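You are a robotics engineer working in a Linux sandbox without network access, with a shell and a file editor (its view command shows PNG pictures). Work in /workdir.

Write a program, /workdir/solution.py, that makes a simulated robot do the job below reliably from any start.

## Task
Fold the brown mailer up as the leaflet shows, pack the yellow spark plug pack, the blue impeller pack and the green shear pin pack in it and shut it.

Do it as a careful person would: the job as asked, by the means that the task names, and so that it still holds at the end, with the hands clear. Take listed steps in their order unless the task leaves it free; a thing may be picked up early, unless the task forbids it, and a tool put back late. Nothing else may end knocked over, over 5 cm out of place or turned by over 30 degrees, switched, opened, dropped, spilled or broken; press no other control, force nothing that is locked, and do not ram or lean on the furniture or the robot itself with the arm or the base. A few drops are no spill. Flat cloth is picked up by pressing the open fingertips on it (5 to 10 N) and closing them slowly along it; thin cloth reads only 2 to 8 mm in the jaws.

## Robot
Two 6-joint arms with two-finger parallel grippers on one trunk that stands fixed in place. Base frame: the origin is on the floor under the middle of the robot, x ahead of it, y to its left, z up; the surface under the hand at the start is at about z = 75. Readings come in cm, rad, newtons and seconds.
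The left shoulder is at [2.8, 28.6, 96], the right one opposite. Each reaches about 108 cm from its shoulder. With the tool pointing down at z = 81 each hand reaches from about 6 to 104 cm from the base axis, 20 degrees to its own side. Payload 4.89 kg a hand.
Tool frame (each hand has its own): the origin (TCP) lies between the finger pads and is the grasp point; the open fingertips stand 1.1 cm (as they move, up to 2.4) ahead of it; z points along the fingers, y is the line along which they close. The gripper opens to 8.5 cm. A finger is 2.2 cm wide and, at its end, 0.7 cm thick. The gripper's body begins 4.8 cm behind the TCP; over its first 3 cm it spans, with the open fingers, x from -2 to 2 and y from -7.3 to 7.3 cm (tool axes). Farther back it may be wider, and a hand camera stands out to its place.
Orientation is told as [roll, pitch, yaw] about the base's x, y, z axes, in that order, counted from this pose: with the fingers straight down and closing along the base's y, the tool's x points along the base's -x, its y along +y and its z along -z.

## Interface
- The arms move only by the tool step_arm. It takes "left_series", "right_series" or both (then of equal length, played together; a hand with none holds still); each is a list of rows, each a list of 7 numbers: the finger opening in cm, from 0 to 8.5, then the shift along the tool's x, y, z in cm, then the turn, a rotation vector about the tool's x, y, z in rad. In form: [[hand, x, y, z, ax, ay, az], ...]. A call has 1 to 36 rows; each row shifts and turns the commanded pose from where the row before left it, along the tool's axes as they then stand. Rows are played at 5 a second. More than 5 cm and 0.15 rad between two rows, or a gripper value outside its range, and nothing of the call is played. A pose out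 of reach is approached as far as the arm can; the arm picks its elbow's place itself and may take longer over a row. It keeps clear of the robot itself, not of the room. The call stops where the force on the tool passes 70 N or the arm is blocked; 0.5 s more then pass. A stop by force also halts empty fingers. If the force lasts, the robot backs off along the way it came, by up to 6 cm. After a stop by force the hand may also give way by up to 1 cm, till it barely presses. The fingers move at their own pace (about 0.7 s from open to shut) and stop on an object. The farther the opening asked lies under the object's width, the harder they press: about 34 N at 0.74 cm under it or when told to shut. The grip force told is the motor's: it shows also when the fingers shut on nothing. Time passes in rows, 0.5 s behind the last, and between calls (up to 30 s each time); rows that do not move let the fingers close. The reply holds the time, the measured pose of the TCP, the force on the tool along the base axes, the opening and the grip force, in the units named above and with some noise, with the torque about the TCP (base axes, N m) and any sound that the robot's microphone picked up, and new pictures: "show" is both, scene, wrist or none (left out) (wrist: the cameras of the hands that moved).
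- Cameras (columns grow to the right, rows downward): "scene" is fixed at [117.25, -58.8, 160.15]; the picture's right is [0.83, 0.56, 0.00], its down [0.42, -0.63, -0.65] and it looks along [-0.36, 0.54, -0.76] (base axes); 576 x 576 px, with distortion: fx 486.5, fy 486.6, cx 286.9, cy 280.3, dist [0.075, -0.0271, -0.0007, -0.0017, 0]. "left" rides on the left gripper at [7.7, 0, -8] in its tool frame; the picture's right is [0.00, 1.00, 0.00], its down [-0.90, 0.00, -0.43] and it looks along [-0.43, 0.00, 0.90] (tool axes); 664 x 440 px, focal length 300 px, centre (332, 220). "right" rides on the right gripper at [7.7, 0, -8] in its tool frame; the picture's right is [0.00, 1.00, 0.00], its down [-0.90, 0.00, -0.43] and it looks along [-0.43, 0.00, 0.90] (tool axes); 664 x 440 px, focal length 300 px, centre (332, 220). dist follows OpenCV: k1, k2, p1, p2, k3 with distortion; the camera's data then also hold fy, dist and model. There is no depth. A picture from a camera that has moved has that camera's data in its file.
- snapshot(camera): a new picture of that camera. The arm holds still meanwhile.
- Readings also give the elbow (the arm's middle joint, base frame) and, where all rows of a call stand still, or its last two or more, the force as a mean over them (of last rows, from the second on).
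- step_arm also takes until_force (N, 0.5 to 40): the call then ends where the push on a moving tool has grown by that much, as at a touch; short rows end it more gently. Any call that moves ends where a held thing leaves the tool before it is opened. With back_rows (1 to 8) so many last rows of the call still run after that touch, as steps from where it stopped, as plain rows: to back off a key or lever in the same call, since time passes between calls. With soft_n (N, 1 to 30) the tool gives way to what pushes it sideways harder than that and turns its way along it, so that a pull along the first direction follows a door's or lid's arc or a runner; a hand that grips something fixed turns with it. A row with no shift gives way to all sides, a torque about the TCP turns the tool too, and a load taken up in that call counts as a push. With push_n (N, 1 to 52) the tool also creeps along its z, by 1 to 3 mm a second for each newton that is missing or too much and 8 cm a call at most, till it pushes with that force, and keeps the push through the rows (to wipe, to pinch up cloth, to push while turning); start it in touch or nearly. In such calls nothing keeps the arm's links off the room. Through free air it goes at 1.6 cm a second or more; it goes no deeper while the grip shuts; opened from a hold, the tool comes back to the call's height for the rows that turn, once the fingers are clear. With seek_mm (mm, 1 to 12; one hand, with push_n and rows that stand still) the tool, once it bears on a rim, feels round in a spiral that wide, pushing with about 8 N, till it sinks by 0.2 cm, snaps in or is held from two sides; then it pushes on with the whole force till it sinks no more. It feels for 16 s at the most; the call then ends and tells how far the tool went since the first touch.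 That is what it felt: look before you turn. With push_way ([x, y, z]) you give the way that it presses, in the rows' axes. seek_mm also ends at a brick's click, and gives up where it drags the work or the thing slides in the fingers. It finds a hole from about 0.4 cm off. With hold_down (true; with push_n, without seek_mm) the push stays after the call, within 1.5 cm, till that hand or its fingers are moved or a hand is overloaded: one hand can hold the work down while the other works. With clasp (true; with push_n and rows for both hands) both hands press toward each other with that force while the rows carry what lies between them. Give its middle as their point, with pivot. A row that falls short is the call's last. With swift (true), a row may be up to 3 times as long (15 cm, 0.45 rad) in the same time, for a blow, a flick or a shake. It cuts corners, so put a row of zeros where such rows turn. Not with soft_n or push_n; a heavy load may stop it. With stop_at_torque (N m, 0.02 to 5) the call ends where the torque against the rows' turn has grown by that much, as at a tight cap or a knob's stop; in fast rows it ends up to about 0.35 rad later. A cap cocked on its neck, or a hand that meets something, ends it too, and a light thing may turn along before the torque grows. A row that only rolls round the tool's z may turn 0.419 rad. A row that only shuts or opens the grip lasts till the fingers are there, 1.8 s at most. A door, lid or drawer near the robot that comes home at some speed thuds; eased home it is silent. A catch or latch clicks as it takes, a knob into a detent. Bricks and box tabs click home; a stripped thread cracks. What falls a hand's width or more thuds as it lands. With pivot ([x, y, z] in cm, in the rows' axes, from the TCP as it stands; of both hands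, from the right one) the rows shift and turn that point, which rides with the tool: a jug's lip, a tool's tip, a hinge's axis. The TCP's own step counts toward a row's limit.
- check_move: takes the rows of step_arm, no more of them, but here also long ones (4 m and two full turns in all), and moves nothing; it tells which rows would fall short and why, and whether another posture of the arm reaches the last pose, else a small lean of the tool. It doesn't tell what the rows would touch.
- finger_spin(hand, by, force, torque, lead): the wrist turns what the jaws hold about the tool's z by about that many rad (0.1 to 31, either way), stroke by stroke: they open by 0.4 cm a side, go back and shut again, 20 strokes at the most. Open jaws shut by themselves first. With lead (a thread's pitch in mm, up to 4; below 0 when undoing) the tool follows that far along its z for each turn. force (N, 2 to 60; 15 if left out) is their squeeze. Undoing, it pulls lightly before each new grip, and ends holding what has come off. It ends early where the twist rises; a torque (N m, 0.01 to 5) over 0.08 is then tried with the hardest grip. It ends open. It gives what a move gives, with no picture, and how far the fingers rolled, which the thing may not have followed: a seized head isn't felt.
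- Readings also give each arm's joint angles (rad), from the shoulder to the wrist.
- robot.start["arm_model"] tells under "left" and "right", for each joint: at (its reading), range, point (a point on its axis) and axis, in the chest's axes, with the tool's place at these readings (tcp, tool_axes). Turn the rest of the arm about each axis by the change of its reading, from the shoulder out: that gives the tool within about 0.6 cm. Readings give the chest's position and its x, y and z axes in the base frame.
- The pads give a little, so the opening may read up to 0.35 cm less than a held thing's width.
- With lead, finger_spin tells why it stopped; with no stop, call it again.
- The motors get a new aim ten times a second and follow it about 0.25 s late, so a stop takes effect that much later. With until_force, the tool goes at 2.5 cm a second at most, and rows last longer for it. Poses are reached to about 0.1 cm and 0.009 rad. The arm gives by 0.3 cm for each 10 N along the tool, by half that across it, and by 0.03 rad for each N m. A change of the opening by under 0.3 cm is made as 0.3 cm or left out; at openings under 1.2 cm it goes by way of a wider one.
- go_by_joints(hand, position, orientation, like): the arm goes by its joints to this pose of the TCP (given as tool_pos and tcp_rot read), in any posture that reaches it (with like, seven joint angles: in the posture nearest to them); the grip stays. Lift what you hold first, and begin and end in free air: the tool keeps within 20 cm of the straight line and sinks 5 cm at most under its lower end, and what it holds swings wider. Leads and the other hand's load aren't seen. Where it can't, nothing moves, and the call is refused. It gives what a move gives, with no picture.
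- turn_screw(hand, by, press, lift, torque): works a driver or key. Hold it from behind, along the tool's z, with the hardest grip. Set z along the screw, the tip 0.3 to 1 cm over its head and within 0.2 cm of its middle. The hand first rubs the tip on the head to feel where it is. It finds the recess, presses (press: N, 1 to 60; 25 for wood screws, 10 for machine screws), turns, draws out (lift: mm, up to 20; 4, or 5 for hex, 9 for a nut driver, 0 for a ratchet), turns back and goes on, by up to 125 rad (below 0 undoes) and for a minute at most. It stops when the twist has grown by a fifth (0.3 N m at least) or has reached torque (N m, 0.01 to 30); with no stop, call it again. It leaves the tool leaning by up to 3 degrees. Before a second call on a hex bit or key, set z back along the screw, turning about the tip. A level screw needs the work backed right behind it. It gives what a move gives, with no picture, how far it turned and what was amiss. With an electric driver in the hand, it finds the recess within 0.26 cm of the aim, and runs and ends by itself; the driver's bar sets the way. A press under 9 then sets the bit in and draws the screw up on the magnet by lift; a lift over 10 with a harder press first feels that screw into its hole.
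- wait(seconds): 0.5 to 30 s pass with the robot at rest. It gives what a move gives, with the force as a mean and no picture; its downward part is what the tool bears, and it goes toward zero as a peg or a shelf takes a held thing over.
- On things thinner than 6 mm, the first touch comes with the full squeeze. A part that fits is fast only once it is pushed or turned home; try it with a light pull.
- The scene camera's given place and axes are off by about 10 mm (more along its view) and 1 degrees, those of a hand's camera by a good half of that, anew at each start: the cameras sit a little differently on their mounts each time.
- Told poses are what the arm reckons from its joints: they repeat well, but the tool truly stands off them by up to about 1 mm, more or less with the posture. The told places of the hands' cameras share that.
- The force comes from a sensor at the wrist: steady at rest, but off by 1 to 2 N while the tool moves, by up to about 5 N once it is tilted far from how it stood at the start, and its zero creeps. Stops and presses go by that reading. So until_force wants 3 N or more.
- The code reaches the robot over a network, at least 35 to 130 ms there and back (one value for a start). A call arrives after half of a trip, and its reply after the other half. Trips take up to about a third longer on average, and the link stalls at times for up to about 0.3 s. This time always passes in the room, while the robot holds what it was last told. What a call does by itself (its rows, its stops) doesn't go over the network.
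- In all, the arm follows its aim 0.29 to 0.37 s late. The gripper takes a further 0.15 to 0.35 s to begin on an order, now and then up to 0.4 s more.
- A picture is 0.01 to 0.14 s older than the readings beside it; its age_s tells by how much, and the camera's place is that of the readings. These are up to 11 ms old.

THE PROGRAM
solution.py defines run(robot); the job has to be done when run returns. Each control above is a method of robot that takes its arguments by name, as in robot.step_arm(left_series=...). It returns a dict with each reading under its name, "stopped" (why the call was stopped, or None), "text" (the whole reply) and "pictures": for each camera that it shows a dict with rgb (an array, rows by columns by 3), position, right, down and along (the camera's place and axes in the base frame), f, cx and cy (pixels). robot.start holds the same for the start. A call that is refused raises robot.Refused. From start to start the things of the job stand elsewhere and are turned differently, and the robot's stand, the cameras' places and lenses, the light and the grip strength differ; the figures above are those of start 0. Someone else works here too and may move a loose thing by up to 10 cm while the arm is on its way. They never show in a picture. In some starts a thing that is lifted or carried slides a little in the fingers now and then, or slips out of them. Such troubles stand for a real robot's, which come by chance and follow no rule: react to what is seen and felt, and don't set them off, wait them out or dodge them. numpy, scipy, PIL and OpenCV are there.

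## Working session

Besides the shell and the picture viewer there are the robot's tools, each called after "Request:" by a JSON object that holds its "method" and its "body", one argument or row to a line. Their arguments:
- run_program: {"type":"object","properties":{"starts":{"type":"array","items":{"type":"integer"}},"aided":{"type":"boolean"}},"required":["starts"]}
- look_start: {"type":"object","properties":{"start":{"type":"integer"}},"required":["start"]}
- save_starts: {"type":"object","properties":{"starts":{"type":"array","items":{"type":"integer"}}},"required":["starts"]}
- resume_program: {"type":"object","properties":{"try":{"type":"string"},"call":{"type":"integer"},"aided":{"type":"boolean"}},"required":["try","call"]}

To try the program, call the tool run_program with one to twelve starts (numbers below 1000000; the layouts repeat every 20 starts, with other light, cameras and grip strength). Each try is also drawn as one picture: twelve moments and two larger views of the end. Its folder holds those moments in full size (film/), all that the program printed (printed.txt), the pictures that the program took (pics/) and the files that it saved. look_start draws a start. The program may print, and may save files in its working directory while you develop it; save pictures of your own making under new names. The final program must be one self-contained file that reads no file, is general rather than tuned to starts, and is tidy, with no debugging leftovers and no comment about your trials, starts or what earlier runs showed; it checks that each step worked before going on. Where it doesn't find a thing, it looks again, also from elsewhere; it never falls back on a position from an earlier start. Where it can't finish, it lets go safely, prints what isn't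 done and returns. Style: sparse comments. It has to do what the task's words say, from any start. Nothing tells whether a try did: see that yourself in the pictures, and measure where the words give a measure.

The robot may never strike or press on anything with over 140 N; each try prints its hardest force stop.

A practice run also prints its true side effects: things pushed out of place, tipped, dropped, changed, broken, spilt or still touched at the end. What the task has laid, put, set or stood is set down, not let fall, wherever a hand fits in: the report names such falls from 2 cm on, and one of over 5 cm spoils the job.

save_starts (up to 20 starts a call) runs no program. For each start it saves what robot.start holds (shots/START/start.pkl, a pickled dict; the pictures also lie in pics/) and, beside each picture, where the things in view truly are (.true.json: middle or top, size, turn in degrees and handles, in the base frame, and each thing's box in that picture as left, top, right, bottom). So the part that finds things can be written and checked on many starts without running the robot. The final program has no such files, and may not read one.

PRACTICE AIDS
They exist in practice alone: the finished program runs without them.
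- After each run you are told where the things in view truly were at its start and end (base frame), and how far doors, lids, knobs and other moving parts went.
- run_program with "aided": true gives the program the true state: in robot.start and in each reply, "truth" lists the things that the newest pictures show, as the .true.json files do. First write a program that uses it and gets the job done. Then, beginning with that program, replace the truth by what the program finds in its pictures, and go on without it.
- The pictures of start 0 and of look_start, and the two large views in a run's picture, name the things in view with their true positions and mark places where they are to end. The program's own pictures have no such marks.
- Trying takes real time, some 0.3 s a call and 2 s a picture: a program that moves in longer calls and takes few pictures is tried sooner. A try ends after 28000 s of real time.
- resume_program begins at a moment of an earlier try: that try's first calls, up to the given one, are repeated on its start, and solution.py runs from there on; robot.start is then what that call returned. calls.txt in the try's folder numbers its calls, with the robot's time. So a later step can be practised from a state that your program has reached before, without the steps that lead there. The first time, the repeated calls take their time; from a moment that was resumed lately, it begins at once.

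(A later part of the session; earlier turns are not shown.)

```bash
cd /workdir; cat runs/043_start3/printed.txt | sed 's/Lwalltop=-*[01] //; s/Rwalltop=-*[01] //; s/[LR]lidwing=[012] //g; s/[LR]innerwall=[01] //g;s/[LR]outerwall=[01] //g; s/wall=/w/g; s/ear=/e/g' | cut -c1-210
```

```text
start [52.92 18.66 75.  ] -89.42706130231653
pressed t=7 l tip[2.03 2.01 0.35] F[-1.13 -2.99 18.6 ] g0.0 |  | [52.92 18.66] -89.4
hold t=8 l tip[2.02 2.   0.34] F[ 3.22  2.27 25.1 ] g0.0 |  | [52.92 18.66] -89.4
push t=13 r tip[  3.01 -13.53   0.06] F[ 0.68 -1.91  0.  ] g0.0 |  | [52.92 18.66] -89.4
push t=14 r tip[  3.02 -13.52   0.06] F[ 1.62 -8.22  1.5 ] g0.0 |  | [52.92 18.66] -89.4
lifted t=18 r tip[  3.02 -11.87   4.35] F[ 1.3  -9.91  3.3 ] g0.0 | frontw43 | [52.92 18.66] -89.4
look front prised t=20 r tip[  6.   -11.98  17.89] F[ 0.3 -0.1  0.1] g0.0 | frontw16 | [52.92 18.68] -89.4
bent t=27 r tip[ 4.48 -2.34  3.43] F[ 0.42 -7.6   7.7 ] g0.0 | frontw142 Lfronte-14 Rfronte-14 | [52.92 18.68] -89.4
held t=35 r tip[ 4.49 -2.22  3.31] F[ 0.23 -6.6   5.1 ] g0.0 | frontw144 Lfronte-20 Rfronte-20 | [52.92 18.68] -89.4
look front up t=39 r tip[  8.02 -10.07  19.97] F[ 0.2 -0.  -0.1] g0.0 | frontw85 Lfronte-8 Rfronte-8 | [52.92 18.68] -89.4
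gripped t=48 l tip[-4.43 -6.29  3.37] F[-0.  -0.3  0.8] g0.32 | frontw90 Lfronte-8 Rfronte-8 | [52.92 18.68] -89.4
pressed t=65 l tip[-4.03 -1.48  0.35] F[-0.6 -0.6 16.2] g0.0 | backw6 frontw84 Lfronte-8 lid=4 | [52.92 18.68] -90.0
hold t=66 l tip[-4.04 -1.49  0.33] F[ 2.3 -0.  20.7] g0.0 | backw6 frontw84 Lfronte-8 lid=4 | [52.92 18.68] -90.0
look pressed t=66 r tip[ 7.65 25.97  0.78] F[ 0.94  0.86 -0.3 ] g0.0 | backw6 frontw84 Lfronte-8 lid=4 | [52.83 19.27] -87.7
raised t=69 r tip[ 6.61 12.11 17.07] F[ 0.7   2.47 -0.5 ] g0.0 | backw69 frontw84 Lfronte-8 lid=10 | [52.83 19.27] -87.7
eased t=72 r tip[ 6.2  24.63  5.28] F[0.6  0.08 0.6 ] g0.0 | backw28 frontw84 Lfronte-8 lid=1 | [52.83 19.27] -87.7
look held t=80 l tip[-19.23   0.59   0.68] F[ 3.04 -5.23 24.6 ] g8.57 | backw28 Lfronte-8 | [52.9  19.59] -86.0
upright t=85 r tip[8.27 7.48 6.72] F[-0.09  4.42  0.7 ] g0.0 | backw88 Lfronte-8 lid=2 | [52.9  19.59] -86.0
bent t=89 r tip[8.23 0.88 4.5 ] F[-2.02 11.27 18.7 ] g0.0 | backw146 Lbacke-17 Lfronte-8 Rbacke-17 Rfronte-8 Rlidwing=4 | [52.9  19.59] -86.0
held t=98 r tip[8.25 0.67 4.24] F[-1.45  6.52 15.2 ] g0.0 | backw148 Lbacke-29 Lfronte-8 Rbacke-28 Rfronte-8 Rlidwing=4 | [52.9  19.59] -86.0
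look back up t=104 r tip[26.02 -1.2  19.98] F[0.74 0.86 0.  ] g0.0 | backw88 frontw84 Lbacke-14 Lfronte-8 lid=1 Rfronte-8 | [52.58 19.6 ] -87.1
gripped t=109 l tip[-4.37 -6.26  3.44] F[ 0.27 -0.61  0.9 ] g0.28 | backw86 frontw90 Lbacke-14 Lfronte-8 lid=1 Rfronte-8 | [52.58 19.6 ] -87.1
bent t=117 r tip[ 6.22 -2.7   1.66] F[1.8 1.7 0.3] g0.0 | backw82 frontw90 Lbacke-14 Lfronte-8 lid=1 Rbacke-13 Rfronte149 | [52.58 19.6 ] -90.0
held t=123 r tip[ 6.22 -2.69  1.66] F[1.5 1.5 0.2] g0.0 | backw82 frontw90 Lbacke-14 Lfronte-8 lid=1 Rbacke-13 Rfronte149 | [52.58 19.6 ] -90.0
off t=126 r tip[18.96 -0.03  5.97] F[ 0.6  0.7 -0.1] g0.0 | backw82 frontw90 Lbacke-14 Lfronte-8 lid=1 Rbacke-13 Rfronte88 | [52.58 19.6 ] -90.0
bent t=132 r tip[6.2  2.74 1.7 ] F[ 0.6 -0.1  0.2] g0.0 | backw86 frontw90 Lbacke-14 Lfronte-8 lid=1 Rbacke149 Rfronte88 | [52.58 19.6 ] -90.0
held t=138 r tip[6.21 2.75 1.7 ] F[0.7 0.1 0.3] g0.0 | backw83 frontw90 Lbacke-14 Lfronte-8 lid=1 Rbacke148 Rfronte88 | [52.58 19.6 ] -90.0
off t=141 r tip[18.88  0.02  5.92] F[-0.1  0.1 -0.1] g0.0 | backw83 frontw90 Lbacke-14 Lfronte-8 lid=1 Rbacke87 Rfronte88 | [52.58 19.6 ] -90.0
look ears t=143 r tip[23.96 -1.86 13.91] F[ 0.3  0.9 -0.5] g0.0 | backw82 frontw90 Lbacke-14 Lfronte-8 lid=1 Rfronte88 | [52.48 19.59] -90.0
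gripped t=150 r tip[ 4.42 -6.29  3.25] F[ 0.4  2.9 -0.1] g0.32 | backw82 frontw90 Lbacke-14 Lfronte-8 lid=1 Rbacke87 Rfronte88 | [52.48 19.59] -90.0
bent t=161 l tip[-6.19 -2.74  1.8 ] F[-1.6 -0.1  0.6] g0.0 | backw80 frontw90 Lbacke-14 Lfronte149 Rbacke87 Rfronte88 | [52.48 19.59] -90.0
held t=168 l tip[-6.21 -2.72  1.8 ] F[-1.5 -0.2  0.7] g0.0 | backw80 frontw90 Lbacke-14 Lfronte148 Rbacke87 Rfronte88 | [52.48 19.59] -90.0
off t=170 l tip[-18.96   0.02   6.12] F[-0.7 -0.3  0.3] g0.0 | backw80 frontw90 Lbacke-14 Lfronte87 Rbacke87 Rfronte88 | [52.48 19.59] -90.0
bent t=176 l tip[-6.15  2.73  1.83] F[-0.8 -0.6  0.3] g0.0 | backw86 frontw90 Lbacke150 Lfronte87 lid=1 Rbacke87 Rfronte88 | [52.48 19.59] -90.0
held t=183 l tip[-6.18  2.74  1.84] F[-0.6 -0.6  0.4] g0.0 | backw84 frontw90 Lbacke150 Lfronte87 lid=1 Rbacke87 Rfronte88 | [52.48 19.59] -90.0
off t=186 l tip[-18.92   0.01   6.06] F[-0.4 -0.3  1. ] g0.0 | backw83 frontw90 Lbacke88 Lfronte87 lid=1 Rbacke87 Rfronte88 | [52.48 19.59] -90.0
look ears t=187 l tip[-23.94  -1.8   14.04] F[ 0.4 -0.7  0.2] g0.0 | backw83 frontw90 Lfronte87 lid=1 Rbacke87 Rfronte88 | [52.28 19.61] -90.0
flap 5.799999999999997
up t=195 l tip[-11.27   0.03  10.45] F[-1.1 -0.3 -0.3] g0.0 | backw82 frontw90 Lbacke88 Lfronte89 Linnerw5 Louterw84 Lwalltop=6 Rbacke87 Rfronte87 | [52.28 19.61] -90.0
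  stopped: stopped in row 21 (left hand): the held thing left the tool; the commanded pose is now the measured one
rolled t=200 l tip[-8.87  0.02  1.84] F[0.1 0.1 2. ] g3.85 | backw83 frontw90 Lbacke90 Lfronte90 Linnerw84 Louterw89 Lwalltop=68 lid=1 Rbacke87 Rfronte87 | [52.28 19.61] -90.0
pinched t=204 l tip[-9.98 -0.04  1.71] F[-0.4 -1.   0.5] g0.91 | backw83 frontw90 Lbacke90 Lfronte90 Linnerw115 Louterw90 Lwalltop=65 lid=1 Rbacke87 Rfronte87 | [52.28 19.61] -90.0
pushed t=205 l tip[-9.97 -0.04  1.71] F[-0.4 -4.7 16.1] g0.91 | backw83 frontw90 Lbacke90 Lfronte90 Linnerw115 Louterw90 Lwalltop=65 lid=1 Rbacke87 Rfronte87 | [52.28 19.61] -90.0
pushed t=206 l tip[-9.97  0.01  1.66] F[-0.7 -8.4 29.4] g0.91 | backw83 frontw90 Lbacke90 Lfronte90 Linnerw113 Louterw90 Lwalltop=67 lid=1 Rbacke87 Rfronte87 | [52.28 19.61] -90.0
pushed t=208 l tip[-9.99  0.08  1.32] F[ 0.5 -4.8 30.1] g0.91 | backw83 frontw90 Lbacke90 Lfronte90 Linnerw111 Louterw90 Lwalltop=69 lid=1 Rbacke87 Rfronte87 | [52.28 19.61] -90.0
look side t=212 l tip[-13.91  -1.86  15.99] F[ 1.4 -0.3 -0.3] g0.0 | backw82 frontw90 Lbacke88 Linnerw66 Louterw52 Lwalltop=38 Rbacke87 Rfronte87 | [52.06 19.68] -90.0
gripped t=217 l tip[-4.42 -6.25  3.28] F[-0.7  1.6  0.5] g0.32 | backw82 frontw90 Lbacke88 Linnerw66 Louterw51 Lwalltop=38 Rbacke87 Rfronte87 | [52.06 19.68] -90.0
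flap 6.099999999999994
up t=230 r tip[11.23 -0.12 10.32] F[1.7 0.6 0.1] g0.0 | backw81 frontw90 Lbacke88 Lfronte87 Linnerw66 Louterw51 Lwalltop=38 Rbacke88 Rfronte89 Rinnerw5 Routerw84 Rwalltop=6 | [52.06 19.68] -90.0
rolled t=235 r tip[ 8.78 -0.12  1.89] F[ 0.4 -0.1  0.4] g3.92 | backw83 frontw90 Lbacke88 Linnerw66 Louterw51 Lwalltop=38 Rbacke92 Rfronte90 Rinnerw72 Routerw90 Rwalltop=79 | [52.06 19.68] -90.0
pinched t=238 r tip[ 9.95 -0.1   1.78] F[-0.   0.2  2.6] g0.91 | backw83 frontw90 Lbacke88 Linnerw66 Louterw51 Lwalltop=38 Rbacke90 Rfronte90 Rinnerw110 Routerw90 Rwalltop=70 | [52.06 19.68] -90.0
pushed t=239 r tip[ 9.94 -0.1   1.77] F[ 2.9 -3.  15.7] g0.91 | backw83 frontw90 Lbacke88 Linnerw66 Louterw51 Lwalltop=38 Rbacke90 Rfronte90 Rinnerw110 Routerw90 Rwalltop=70 | [52.06 19.68] -90.0
pushed t=241 r tip[ 9.93 -0.09  1.74] F[ 5.2 -6.  28.3] g0.91 | backw83 frontw90 Lbacke88 Linnerw66 Louterw51 Lwalltop=38 Rbacke90 Rfronte90 Rinnerw108 Routerw90 Rwalltop=72 | [52.06 19.68] -90.0
pushed t=242 r tip[ 9.92 -0.01  1.44] F[ 6.  -5.  29.8] g0.94 | backw83 frontw90 Lbacke88 Linnerw66 Louterw51 Lwalltop=38 Rbacke90 Rfronte90 Rinnerw105 Routerw90 Rwalltop=75 | [52.06 19.68] -90.0
look side t=246 r tip[13.97 -1.99 15.92] F[-0.3  0.2 -0.2] g0.0 | backw84 frontw90 Lbacke88 Linnerw66 Louterw51 Lwalltop=38 Rbacke90 Rfronte90 Rinnerw105 Routerw90 Rwalltop=74 | [51.98 19.72] -90.0
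look done t=257 l tip[-12.    -5.97  19.95] F[ 0.1 -1.2 -0.1] g8.47 | frontw90 Lfronte87 Linnerw66 Louterw51 Lwalltop=37 Rinnerw105 Routerw90 Rwalltop=74 | [59.89  4.  ] -90.0
picked t=266 r tip[26.5   0.07  1.43] F[-0.1  0.2  0. ] g4.2 | frontw90 Lfronte87 Linnerw66 Louterw51 Lwalltop=37 Rbacke90 Rinnerw105 Routerw90 Rwalltop=74 | [59.89  4.  ] -90.0
over t=271 r tip[-3.12  0.28  1.99] F[-0.7 -0.3 -0.1] g4.2 | backw84 frontw90 Lbacke88 Lfronte87 Linnerw66 Louterw49 Lwalltop=38 Rbacke90 Rinnerw105 Routerw90 Rwalltop=74 | [59.89  4.  ] -90.0
down t=273 r tip[-3.09  0.29  0.85] F[-0.6  0.2  0.2] g4.2 | backw84 frontw90 Lbacke88 Lfronte87 Linnerw68 Louterw46 Lwalltop=38 Rbacke90 Rinnerw105 Routerw90 Rwalltop=74 | [59.89  4.  ] -90.0
pushed t=279 r tip[-3.    0.32  0.97] F[ 0.2 -0.3 -0.4] g0.0 | backw84 frontw90 Lbacke88 Lfronte87 Linnerw66 Louterw46 Lwalltop=37 Rbacke90 Rinnerw105 Routerw90 Rwalltop=74 | [59.89  4.  ] -90.0
packed t=282 r tip[22.02 -2.07 13.93] F[-0.7  -0.19 -0.1 ] g0.0 | Lfronte87 Linnerw66 Louterw46 Lwalltop=37 Rbacke90 Rinnerw105 Routerw90 Rwalltop=74 | [59.7  4.1] -89.4
{'green shear pin pack': array([-6.19,  0.56,  1.3 ]), 'yellow spark plug pack': array([ 27.65, -14.98,   2.1 ]), 'blue impeller pack': array([27.22, -8.07,  2.2 ])}
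picked t=288 r tip[ 27.49 -15.05   1.43] F[-0.2  0.2  0.3] g2.59 | frontw90 Lfronte87 Linnerw66 Louterw46 Lwalltop=37 Rbacke90 Rinnerw105 Routerw90 Rwalltop=74 | [59.7  4.1] -89.4
over t=293 r tip[3.63 0.29 1.89] F[-0.2  0.3 -0.5] g2.59 | backw84 frontw90 Lbacke88 Lfronte87 Linnerw66 Rbacke90 Rfronte90 Rinnerw105 Routerw90 Rwalltop=74 | [59.7  4.1] -89.4
down t=295 r tip[3.62 0.32 0.84] F[-0.4  0.   0.6] g2.59 | backw84 frontw90 Lbacke88 Lfronte87 Linnerw66 Rbacke90 Rfronte90 Rinnerw105 Routerw90 Rwalltop=74 | [59.7  4.1] -89.4
pushed t=301 r tip[4.59 0.33 0.99] F[-0.4  0.4  0.1] g0.0 | backw84 frontw90 Lbacke88 Lfronte87 Linnerw66 Rbacke90 Rfronte90 Rinnerw105 Routerw90 Rwalltop=74 | [59.7  4.1] -89.4
packed t=303 r tip[22.12 -1.99 13.94] F[-0.3  0.1  0. ] g0.0 | Linnerw66 Louterw46 Lwalltop=37 Rbacke90 Rinnerw105 Routerw90 Rwalltop=74 | [59.7   4.07] -89.4
{'green shear pin pack': array([-6.23,  0.56,  1.3 ]), 'yellow spark plug pack': array([7.07, 0.43, 1.5 ]), 'blue impeller pack': array([27.19, -8.07,  2.2 ])}
picked t=309 r tip[27.26 -8.1   1.48] F[0.  0.1 0.7] g5.32 | Lfronte87 Linnerw66 Louterw46 Lwalltop=37 Rbacke90 Rinnerw105 Routerw90 Rwalltop=74 | [59.7   4.07] -89.4
over t=315 r tip[0.85 0.29 2.  ] F[-0.4 -0.1 -0.2] g5.32 | backw84 frontw90 Lbacke88 Lfronte87 Linnerw66 Louterw46 Rbacke90 Rinnerw105 Routerw90 Rwalltop=74 | [59.7   4.07] -89.4
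down t=317 r tip[0.85 0.33 0.86] F[-0.1  0.1  0.9] g5.32 | backw84 frontw90 Lbacke88 Lfronte87 Linnerw66 Louterw46 Rbacke90 Rinnerw105 Routerw90 Rwalltop=74 | [59.7   4.07] -89.4
packed t=320 r tip[ 0.85  0.29 13.09] F[-0.1  0.  -0.5] g6.16 | backw84 frontw90 Linnerw66 Rbacke90 Rinnerw105 Routerw90 Rwalltop=74 | [59.72  4.08] -89.4
{'green shear pin pack': array([-6.21,  0.54,  1.3 ]), 'yellow spark plug pack': array([7.09, 0.4 , 1.5 ]), 'blue impeller pack': array([0.88, 0.17, 1.6 ])}
wings t=330 l tip[-12.44   6.06  14.03] F[-0.01 -0.6   0.  ] g0.32 | Lbacke88 Linnerw66 Louterw46 Lwalltop=37 Rinnerw105 Routerw90 Rwalltop=74 | [59.72  4.08] -89.4
wings t=330 r tip[12.5   6.19 14.11] F[ 0.6  -0.01  0.9 ] g0.28 | Lbacke88 Linnerw66 Louterw46 Lwalltop=37 Rinnerw105 Routerw90 Rwalltop=74 | [59.72  4.08] -89.4
bent t=333 l tip[-8.81  2.75 14.05] F[-2.1  -0.28  0.2 ] g0.32 | Lbacke88 Linnerw74 Llidwing=95 Lwalltop=41 lid=6 Rbacke90 Rinnerw109 Rlidwing=96 Routerw90 Rwalltop=70 | [59.72  4.08] -89.4
bent t=333 r tip[ 8.91  2.84 14.12] F[ 1.7  -0.42  0.  ] g0.32 | Lbacke88 Linnerw74 Llidwing=95 Lwalltop=41 lid=6 Rbacke90 Rinnerw109 Rlidwing=96 Routerw90 Rwalltop=70 | [59.72  4.08] -89.4
in t=340 l tip[-8.79 -2.25  8.67] F[ 2.93  3.17 23.1 ] g0.38 | frontw88 Lbacke92 Lfronte95 Linnerw110 Llidwing=95 Louterw59 Lwalltop=9 lid=22 Rbacke89 Rfronte87 Rinnerw74 Rlidwing=91 Routerw62 Rwalltop=44 | [59
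in t=340 r tip[ 8.87 -2.14  8.73] F[-2.5  -0.37 22.9 ] g0.38 | frontw88 Lbacke92 Lfronte95 Linnerw110 Llidwing=95 Louterw59 Lwalltop=9 lid=22 Rbacke89 Rfronte87 Rinnerw74 Rlidwing=91 Routerw62 Rwalltop=44 | [59
off t=344 l tip[-9.07 -5.63 12.37] F[ 0.1 -0.1 -1. ] g1.99 | Lfronte87 Linnerw80 Llidwing=54 Louterw53 Lwalltop=33 Rbacke87 Rfronte87 Rinnerw68 Rlidwing=51 Routerw53 Rwalltop=45 | [59.72  4.08] -89.4
away t=347 r tip[24.47 -0.09 23.92] F[0. 0. 0.] g1.99 | Lfronte87 Linnerw80 Llidwing=54 Louterw53 Lwalltop=33 Rinnerw67 Rlidwing=51 Routerw53 Rwalltop=45 | [54.6   4.37] -91.1
at flap t=352 r tip[ 6.5   2.66 21.1 ] F[0.49 0.51 1.  ] g3.46 | backw84 frontw85 Llidwing=54 Lwalltop=33 lid=6 Rbacke87 Rfronte87 Rinnerw67 Rlidwing=51 Routerw53 | [54.6   4.37] -91.1
flap bent t=359 r tip[ 6.4   0.34 17.07] F[-0.42  0.99  1.  ] g0.0 | backw83 frontw85 Linnerw79 Llidwing=54 lid=6 Rbacke87 Rfronte87 Rinnerw66 Rlidwing=51 Routerw53 | [54.6   4.37] -91.1
flap off t=368 r tip[16.1  -3.95 23.88] F[-0.11  0.3  -0.3 ] g5.98 | Linnerw79 Llidwing=54 Lwalltop=33 lid=6 Rbacke87 Rfronte87 Rinnerw66 Rlidwing=51 Routerw53 Rwalltop=44 | [54.6   4.36] -91.1
  text: ['right hand out of reach, approached as far as the arm can: row 6 (row 6: joint 3 at its end (1 is at the shoulder); short by 0.3 cm and 0.017 rad)']
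straddled t=370 r tip[ 2.47  6.69 21.79] F[1.21 4.63 7.3 ] g6.33 | backw56 Lbacke88 Linnerw66 Llidwing=54 Lwalltop=28 lid=8 Rbacke87 Rinnerw63 Rlidwing=51 Rwalltop=42 tuckflap=1 | [54.6   4.36] -91.1
entered t=372 r tip[ 2.55  4.04 21.43] F[0.98 1.22 0.5 ] g4.3 | backw63 Linnerw66 Llidwing=54 Lwalltop=28 lid=8 Rbacke87 Rinnerw63 Rlidwing=51 Routerw51 Rwalltop=42 tuckflap=1 | [54.6   4.36] -91.1
  text: ['right hand out of reach, approached as far as the arm can: row 3 (row 3: joint 3 at its end (1 is at the shoulder); short by 0.2 cm and 0.052 rad)']
shut t=373 r tip[ 2.52  4.27 22.31] F[1.95 2.44 3.9 ] g5.0 | backw58 Lbacke88 Linnerw66 Llidwing=54 Lwalltop=28 lid=8 Rbacke87 Rinnerw63 Rlidwing=51 Rwalltop=42 tuckflap=1 | [54.6   4.36] -91.1
  text: ['right hand out of reach, approached as far as the arm can: row 1 (row 1: joint 3 at its end (1 is at the shoulder); short by 3.3 cm and 0.0 rad)']
off t=377 r tip[ 8.03 10.95 22.33] F[0.86 3.44 5.5 ] g5.0 | backw58 Lbacke88 Linnerw66 Llidwing=54 Lwalltop=28 lid=8 Rbacke87 Rinnerw63 Rlidwing=51 Rwalltop=42 tuckflap=1 | [48.13 10.17] -92.3
look end t=388 r tip[ 8.05 10.94 22.32] F[1.37 3.26 5.  ] g5.0 | backw58 Lbacke88 Linnerw66 Llidwing=54 Lwalltop=28 lid=8 Rbacke87 Rinnerw63 Rlidwing=51 Rwalltop=42 tuckflap=1 | [48.13 10.17] -92.3
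```

```bash
cd /workdir; ls dev runs | head -100; wc -l dev/*.py
```

```text
dev:
e1.py
e10.py
e11.py
e12.py
e13.py
e14.py
e15.py
e16.py
e17.py
e18.py
e19.py
e2.py
e20.py
e21.py
e22.py
e23.py
e3.py
e4.py
e5.py
e6.py
e7.py
e8.py
e9.py
lib0.py
lib1.py
lib2.py
lib3.py
top.py
vis.py

runs:
002_start3
003_start3
004_start3
005_start3
006_start3
007_start3
008_start3
009_start3
010_start3
011_start3
012_start3
013_start13
013_start2
013_start4
014_start3
015_start2
016_start2
017_start2
018_start2
019_start2
020_start2
021_start2
022_start2
023_start2
024_start2
025_start2
026_start2
027_start2
028_start2
029_start2
030_start2
031_start2
032_start2
033_start2
034_start2
035_start2
036_start2
037_start2
038_start2
039_start2
040_start3
041_start3
042_start3
043_start3
   34 dev/e1.py
   25 dev/e10.py
    5 dev/e11.py
   16 dev/e12.py
    7 dev/e13.py
    7 dev/e14.py
    6 dev/e15.py
    7 dev/e16.py
   24 dev/e17.py
    7 dev/e18.py
    7 dev/e19.py
   27 dev/e2.py
    8 dev/e20.py
   20 dev/e21.py
   12 dev/e22.py
    7 dev/e23.py
   29 dev/e3.py
   30 dev/e4.py
   27 dev/e5.py
   39 dev/e6.py
   31 dev/e7.py
   26 dev/e8.py
   25 dev/e9.py
   77 dev/lib0.py
   55 dev/lib1.py
  146 dev/lib2.py
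   62 dev/lib3.py
   13 dev/top.py
   37 dev/vis.py
  816 total
```

```bash
cd /workdir; cat dev/lib0.py dev/lib1.py
```

```text
import numpy as np, pickle, cv2, re
from scipy.spatial.transform import Rotation as Rot
np.set_printoptions(precision=2, suppress=True, linewidth=200)
DOWN = np.diag([-1.0, 1.0, -1.0])
def unit(v):
    v = np.asarray(v, float); return v / np.linalg.norm(v)
def rot(axis, deg):
    return Rot.from_rotvec(unit(axis) * np.radians(deg)).as_matrix()
def frame(z, y):
    z = unit(z); y = np.asarray(y, float); y = unit(y - z * (y @ z))
    return np.column_stack([np.cross(y, z), y, z])
def tip_len(gap):
    return np.interp(gap, [0, 2, 4, 6, 8.5], [2.4, 2.35, 2.15, 1.8, 1.1])
class Rig:
    def __init__(s, robot):
        s.robot = robot; s.r = robot.start; s.cmd = {}; s.truth = {}
        for h in ('left', 'right'):
            p, R = s.pose(h); s.cmd[h] = (p, R, min(8.5, max(0, s.r[h + '_finger_gap'])))
        s.note(s.r)
    def note(s, r):
        s.r = r; s.heard = getattr(s, 'heard', '') + ' '.join(re.findall(r'heard: .*', r['text']))
        s.seen = {t['name'].replace('brown mailer ', ''): t for t in (r.get('truth') or [])} if not isinstance(r.get('truth'), dict) else {t['name'].replace('brown mailer ', ''): t for t in r['truth']['things']}
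        s.truth.update(s.seen)
    def pose(s, h):
        return np.array(s.r[h + '_tool_pos']), Rot.from_euler('xyz', s.r[h + '_tcp_rot']).as_matrix() @ DOWN
    def force(s, h):
        return np.array(s.r[h + '_contact_force'])
    def sync(s, h):
        p, R = s.pose(h); s.cmd[h] = (p, R, s.cmd[h][2])
    def line(s, a, b, step=4.0, turn=0.14, n=1):
        rv = Rot.from_matrix(a[1].T @ b[1]).as_rotvec()
        n = int(max(n, np.ceil(np.linalg.norm(b[0] - a[0]) / step), np.ceil(np.linalg.norm(rv) / turn)))
        return [(a[0] + (b[0] - a[0]) * k / n, a[1] @ Rot.from_rotvec(rv * k / n).as_matrix(), b[2]) for k in range(1, n + 1)]
    def route(s, h, poses, **k):
        out = []; a = s.cmd[h]
        for b in poses:
            if isinstance(b, int): out += [a] * b
            else: out += s.line(a, b, **k); a = b
        return out
    def rows(s, h, path):
        p, R, _ = s.cmd[h]; rows = []
        for q, Q, g in path:
            rows.append([float(g), *map(float, R.T @ (q - p)), *map(float, Rot.from_matrix(R.T @ Q).as_rotvec())]); p, R = q, Q
        return rows
    def play(s, paths, **opt):
        n = max(len(v) for v in paths.values())
        paths = {h: v + [v[-1]] * (n - len(v)) for h, v in paths.items()}
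        i = 0
        while i < n:
            o = dict(opt)
            if i + 36 < n: o.pop('show', None)
            r = s.robot.step_arm(**{h + '_series': s.rows(h, v[i:i + 36]) for h, v in paths.items()}, **o)
            s.note(r)
            for h, v in paths.items(): s.cmd[h] = v[i:i + 36][-1]
            if r['stopped']:
                if 'as was asked' not in r['stopped']: print('  stopped:', r['stopped'][:200])
                for h in paths: s.sync(h)
                if 'held thing left' not in r['stopped']: break
                i += int(re.search(r'row (\d+)', r['stopped']).group(1)) - 1
                paths = {h: s.line(s.cmd[h], v[i]) + v[i + 1:] for h, v in paths.items()}
                return s.play(paths, **opt)
            i += 36
        extra = [l for l in r['text'].split('\n') if not l.startswith(('time', 'left_', 'right_', 'chest', 'stopped', 'left joints', 'right joints'))]
        extra = [l for l in extra if not l.startswith('stops so')]
        if extra: print('  text:', extra)
        return r
    def go(s, h, poses, step=4.0, turn=0.14, **opt):
        return s.play({h: s.route(h, poses, step=step, turn=turn)}, **opt)
    def shift(s, h, d, step=4.0, gap=None, **opt):
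        p, R, g = s.cmd[h]
        return s.go(h, [(p + np.asarray(d, float), R, g if gap is None else gap)], step=step, **opt)
    def snap(s, cam):
        r = s.robot.snapshot(camera=cam); t = dict(s.r); t.update(r); s.note(t); return r['pictures'][cam]
    def angles(s):
        return ' '.join(f"{n.replace('left','L').replace('right','R').replace(' ','')}={t['now']:.0f}" for n, t in sorted(s.seen.items()) if 'now' in t and abs(t['now']) > 0.4)
    def say(s, tag, hs=('left', 'right')):
        print(tag, f"t={s.r['time']:.1f}", *[f"{h[0].upper()} p{s.pose(h)[0]} F{s.force(h)} g{s.r[h+'_finger_gap']}" for h in hs], '|', s.angles(), '|', s.seen.get('brown mailer', {}).get('centre'), s.seen.get('brown mailer', {}).get('yaw'))
U, V, Z = np.eye(3)
def tip_len(gap):
    return np.sqrt(5.75 ** 2 - (gap / 2 - 0.55) ** 2) - 3.3
def vec(*a): return np.array(a, float)
def dirn(az): return vec(np.cos(np.radians(az)), np.sin(np.radians(az)), 0)
def ori(cam, lean=(0, 0)):
    """cam: azimuth of the camera's side; lean: degrees toward u and v."""
    x = dirn(cam); R = np.column_stack([x, np.cross(-Z, x), -Z])
    a = np.hypot(*lean)
    return R if a < 1e-6 else rot(np.cross(Z, vec(*lean, 0)), a) @ R
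class Job(Rig):
    def locate(s, cam=None):
        if cam: s.snap(cam)
        ref = {'brown mailer': (0, 0), 'back wall': (0, 6.15), 'front wall': (0, -6.15), 'left outer wall': (-10.33, 0), 'right outer wall': (10.33, 0)}
        A = []; P = []; yaws = []
        for n, q in ref.items():
            t = s.seen.get(n)
            if t is None: continue
            A.append(q); P.append((t.get('pivot') or t['centre'])[:2])
            if 'axis' in t:
                a = np.degrees(np.arctan2(t['axis'][1], t['axis'][0]))
                yaws.append(dirn(a + {'back wall': 0, 'front wall': 180, 'left outer wall': -90, 'right outer wall': 90}[n]))
        if not yaws: print('not located'); return
        y = np.mean(yaws, 0); s.yaw = np.degrees(np.arctan2(y[1], y[0])); s.B = rot(Z, s.yaw)
        s.c = np.r_[np.mean(np.array(P) - np.array(A) @ s.B[:2, :2].T, 0), 75.0]
    def at(s, point, R, gap=0.0, pad=None):
        """Tool pose with the middle of the tips (or the tip of the pad on side `pad`) at `point`, all in the box frame."""
        p = np.asarray(point, float) - R[:, 2] * tip_len(gap)
        if pad is not None: p = p - R[:, 1] * np.sign(R[:, 1] @ pad) * gap / 2
        return s.c + s.B @ p, s.B @ R, gap
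    def tip(s, h):
        p, R = s.pose(h); return s.B.T @ (p + R[:, 2] * tip_len(min(8.5, s.r[h + '_finger_gap'])) - s.c)
    def tell(s, tag, h):
        print(f"{tag} t={s.r['time']:.0f} {h[0]} tip{s.tip(h)} F{s.B.T @ s.force(h)} g{s.r[h + '_finger_gap']} | {s.angles()} | {s.c[:2]} {s.yaw:.1f}")
    def hold(s, h, u, v, R, gap=8.5, force=30, over=12):
        low = 1.1 * abs(R[2, 0])
        s.go(h, [s.at((u, v, over), R, gap), s.at((u, v, 0.7 + low), R, gap)])
        p, Q, _ = s.cmd[h]
        s.play({h: [s.cmd[h]] * 8}, push_n=force, hold_down=True, push_way=list(Q.T @ -Z)); s.sync(h)
    def rise(s, h, z):
        s.sync(h); s.shift(h, Z * max(0.0, z - s.tip(h)[2]))
    def crack(s, h, edge, out, cam, length, top, push, gap=6.0, tilt=5.0):
        R = ori(cam, (out * tilt)[:2]); edge = np.asarray(edge, float)
        s.go(h, [s.at(edge + out * 0.7 + Z * 8, R, gap, out), s.at(edge + out * 0.7 + Z * 0.5, R, gap, out)])
        s.shift(h, -Z * 1, step=0.1, until_force=4)
        s.shift(h, s.B @ -out * 0.5 + Z * 0.01, step=0.17)
        p, Q, _ = s.cmd[h]
        path = [s.cmd[h]] * 3 + [(p + s.B @ (-out * (1 - np.cos(t)) + Z * np.sin(t)) * length, Q, gap) for t in np.radians(np.linspace(0, top, 11)[1:])]
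        s.play({h: path}, push_n=push, push_way=list(Q.T @ s.B @ -out), show='wrist'); s.sync(h)
        s.tell('cracked', h)
    def pause(s, t):
        s.note(s.robot.wait(seconds=t))
def hinge_point(origin, out, r, deg, off=0.0):
    t = np.radians(deg)
    return np.asarray(origin, float) + r * (out * np.cos(t) + Z * np.sin(t)) + off * (out * np.sin(t) - Z * np.cos(t))
```

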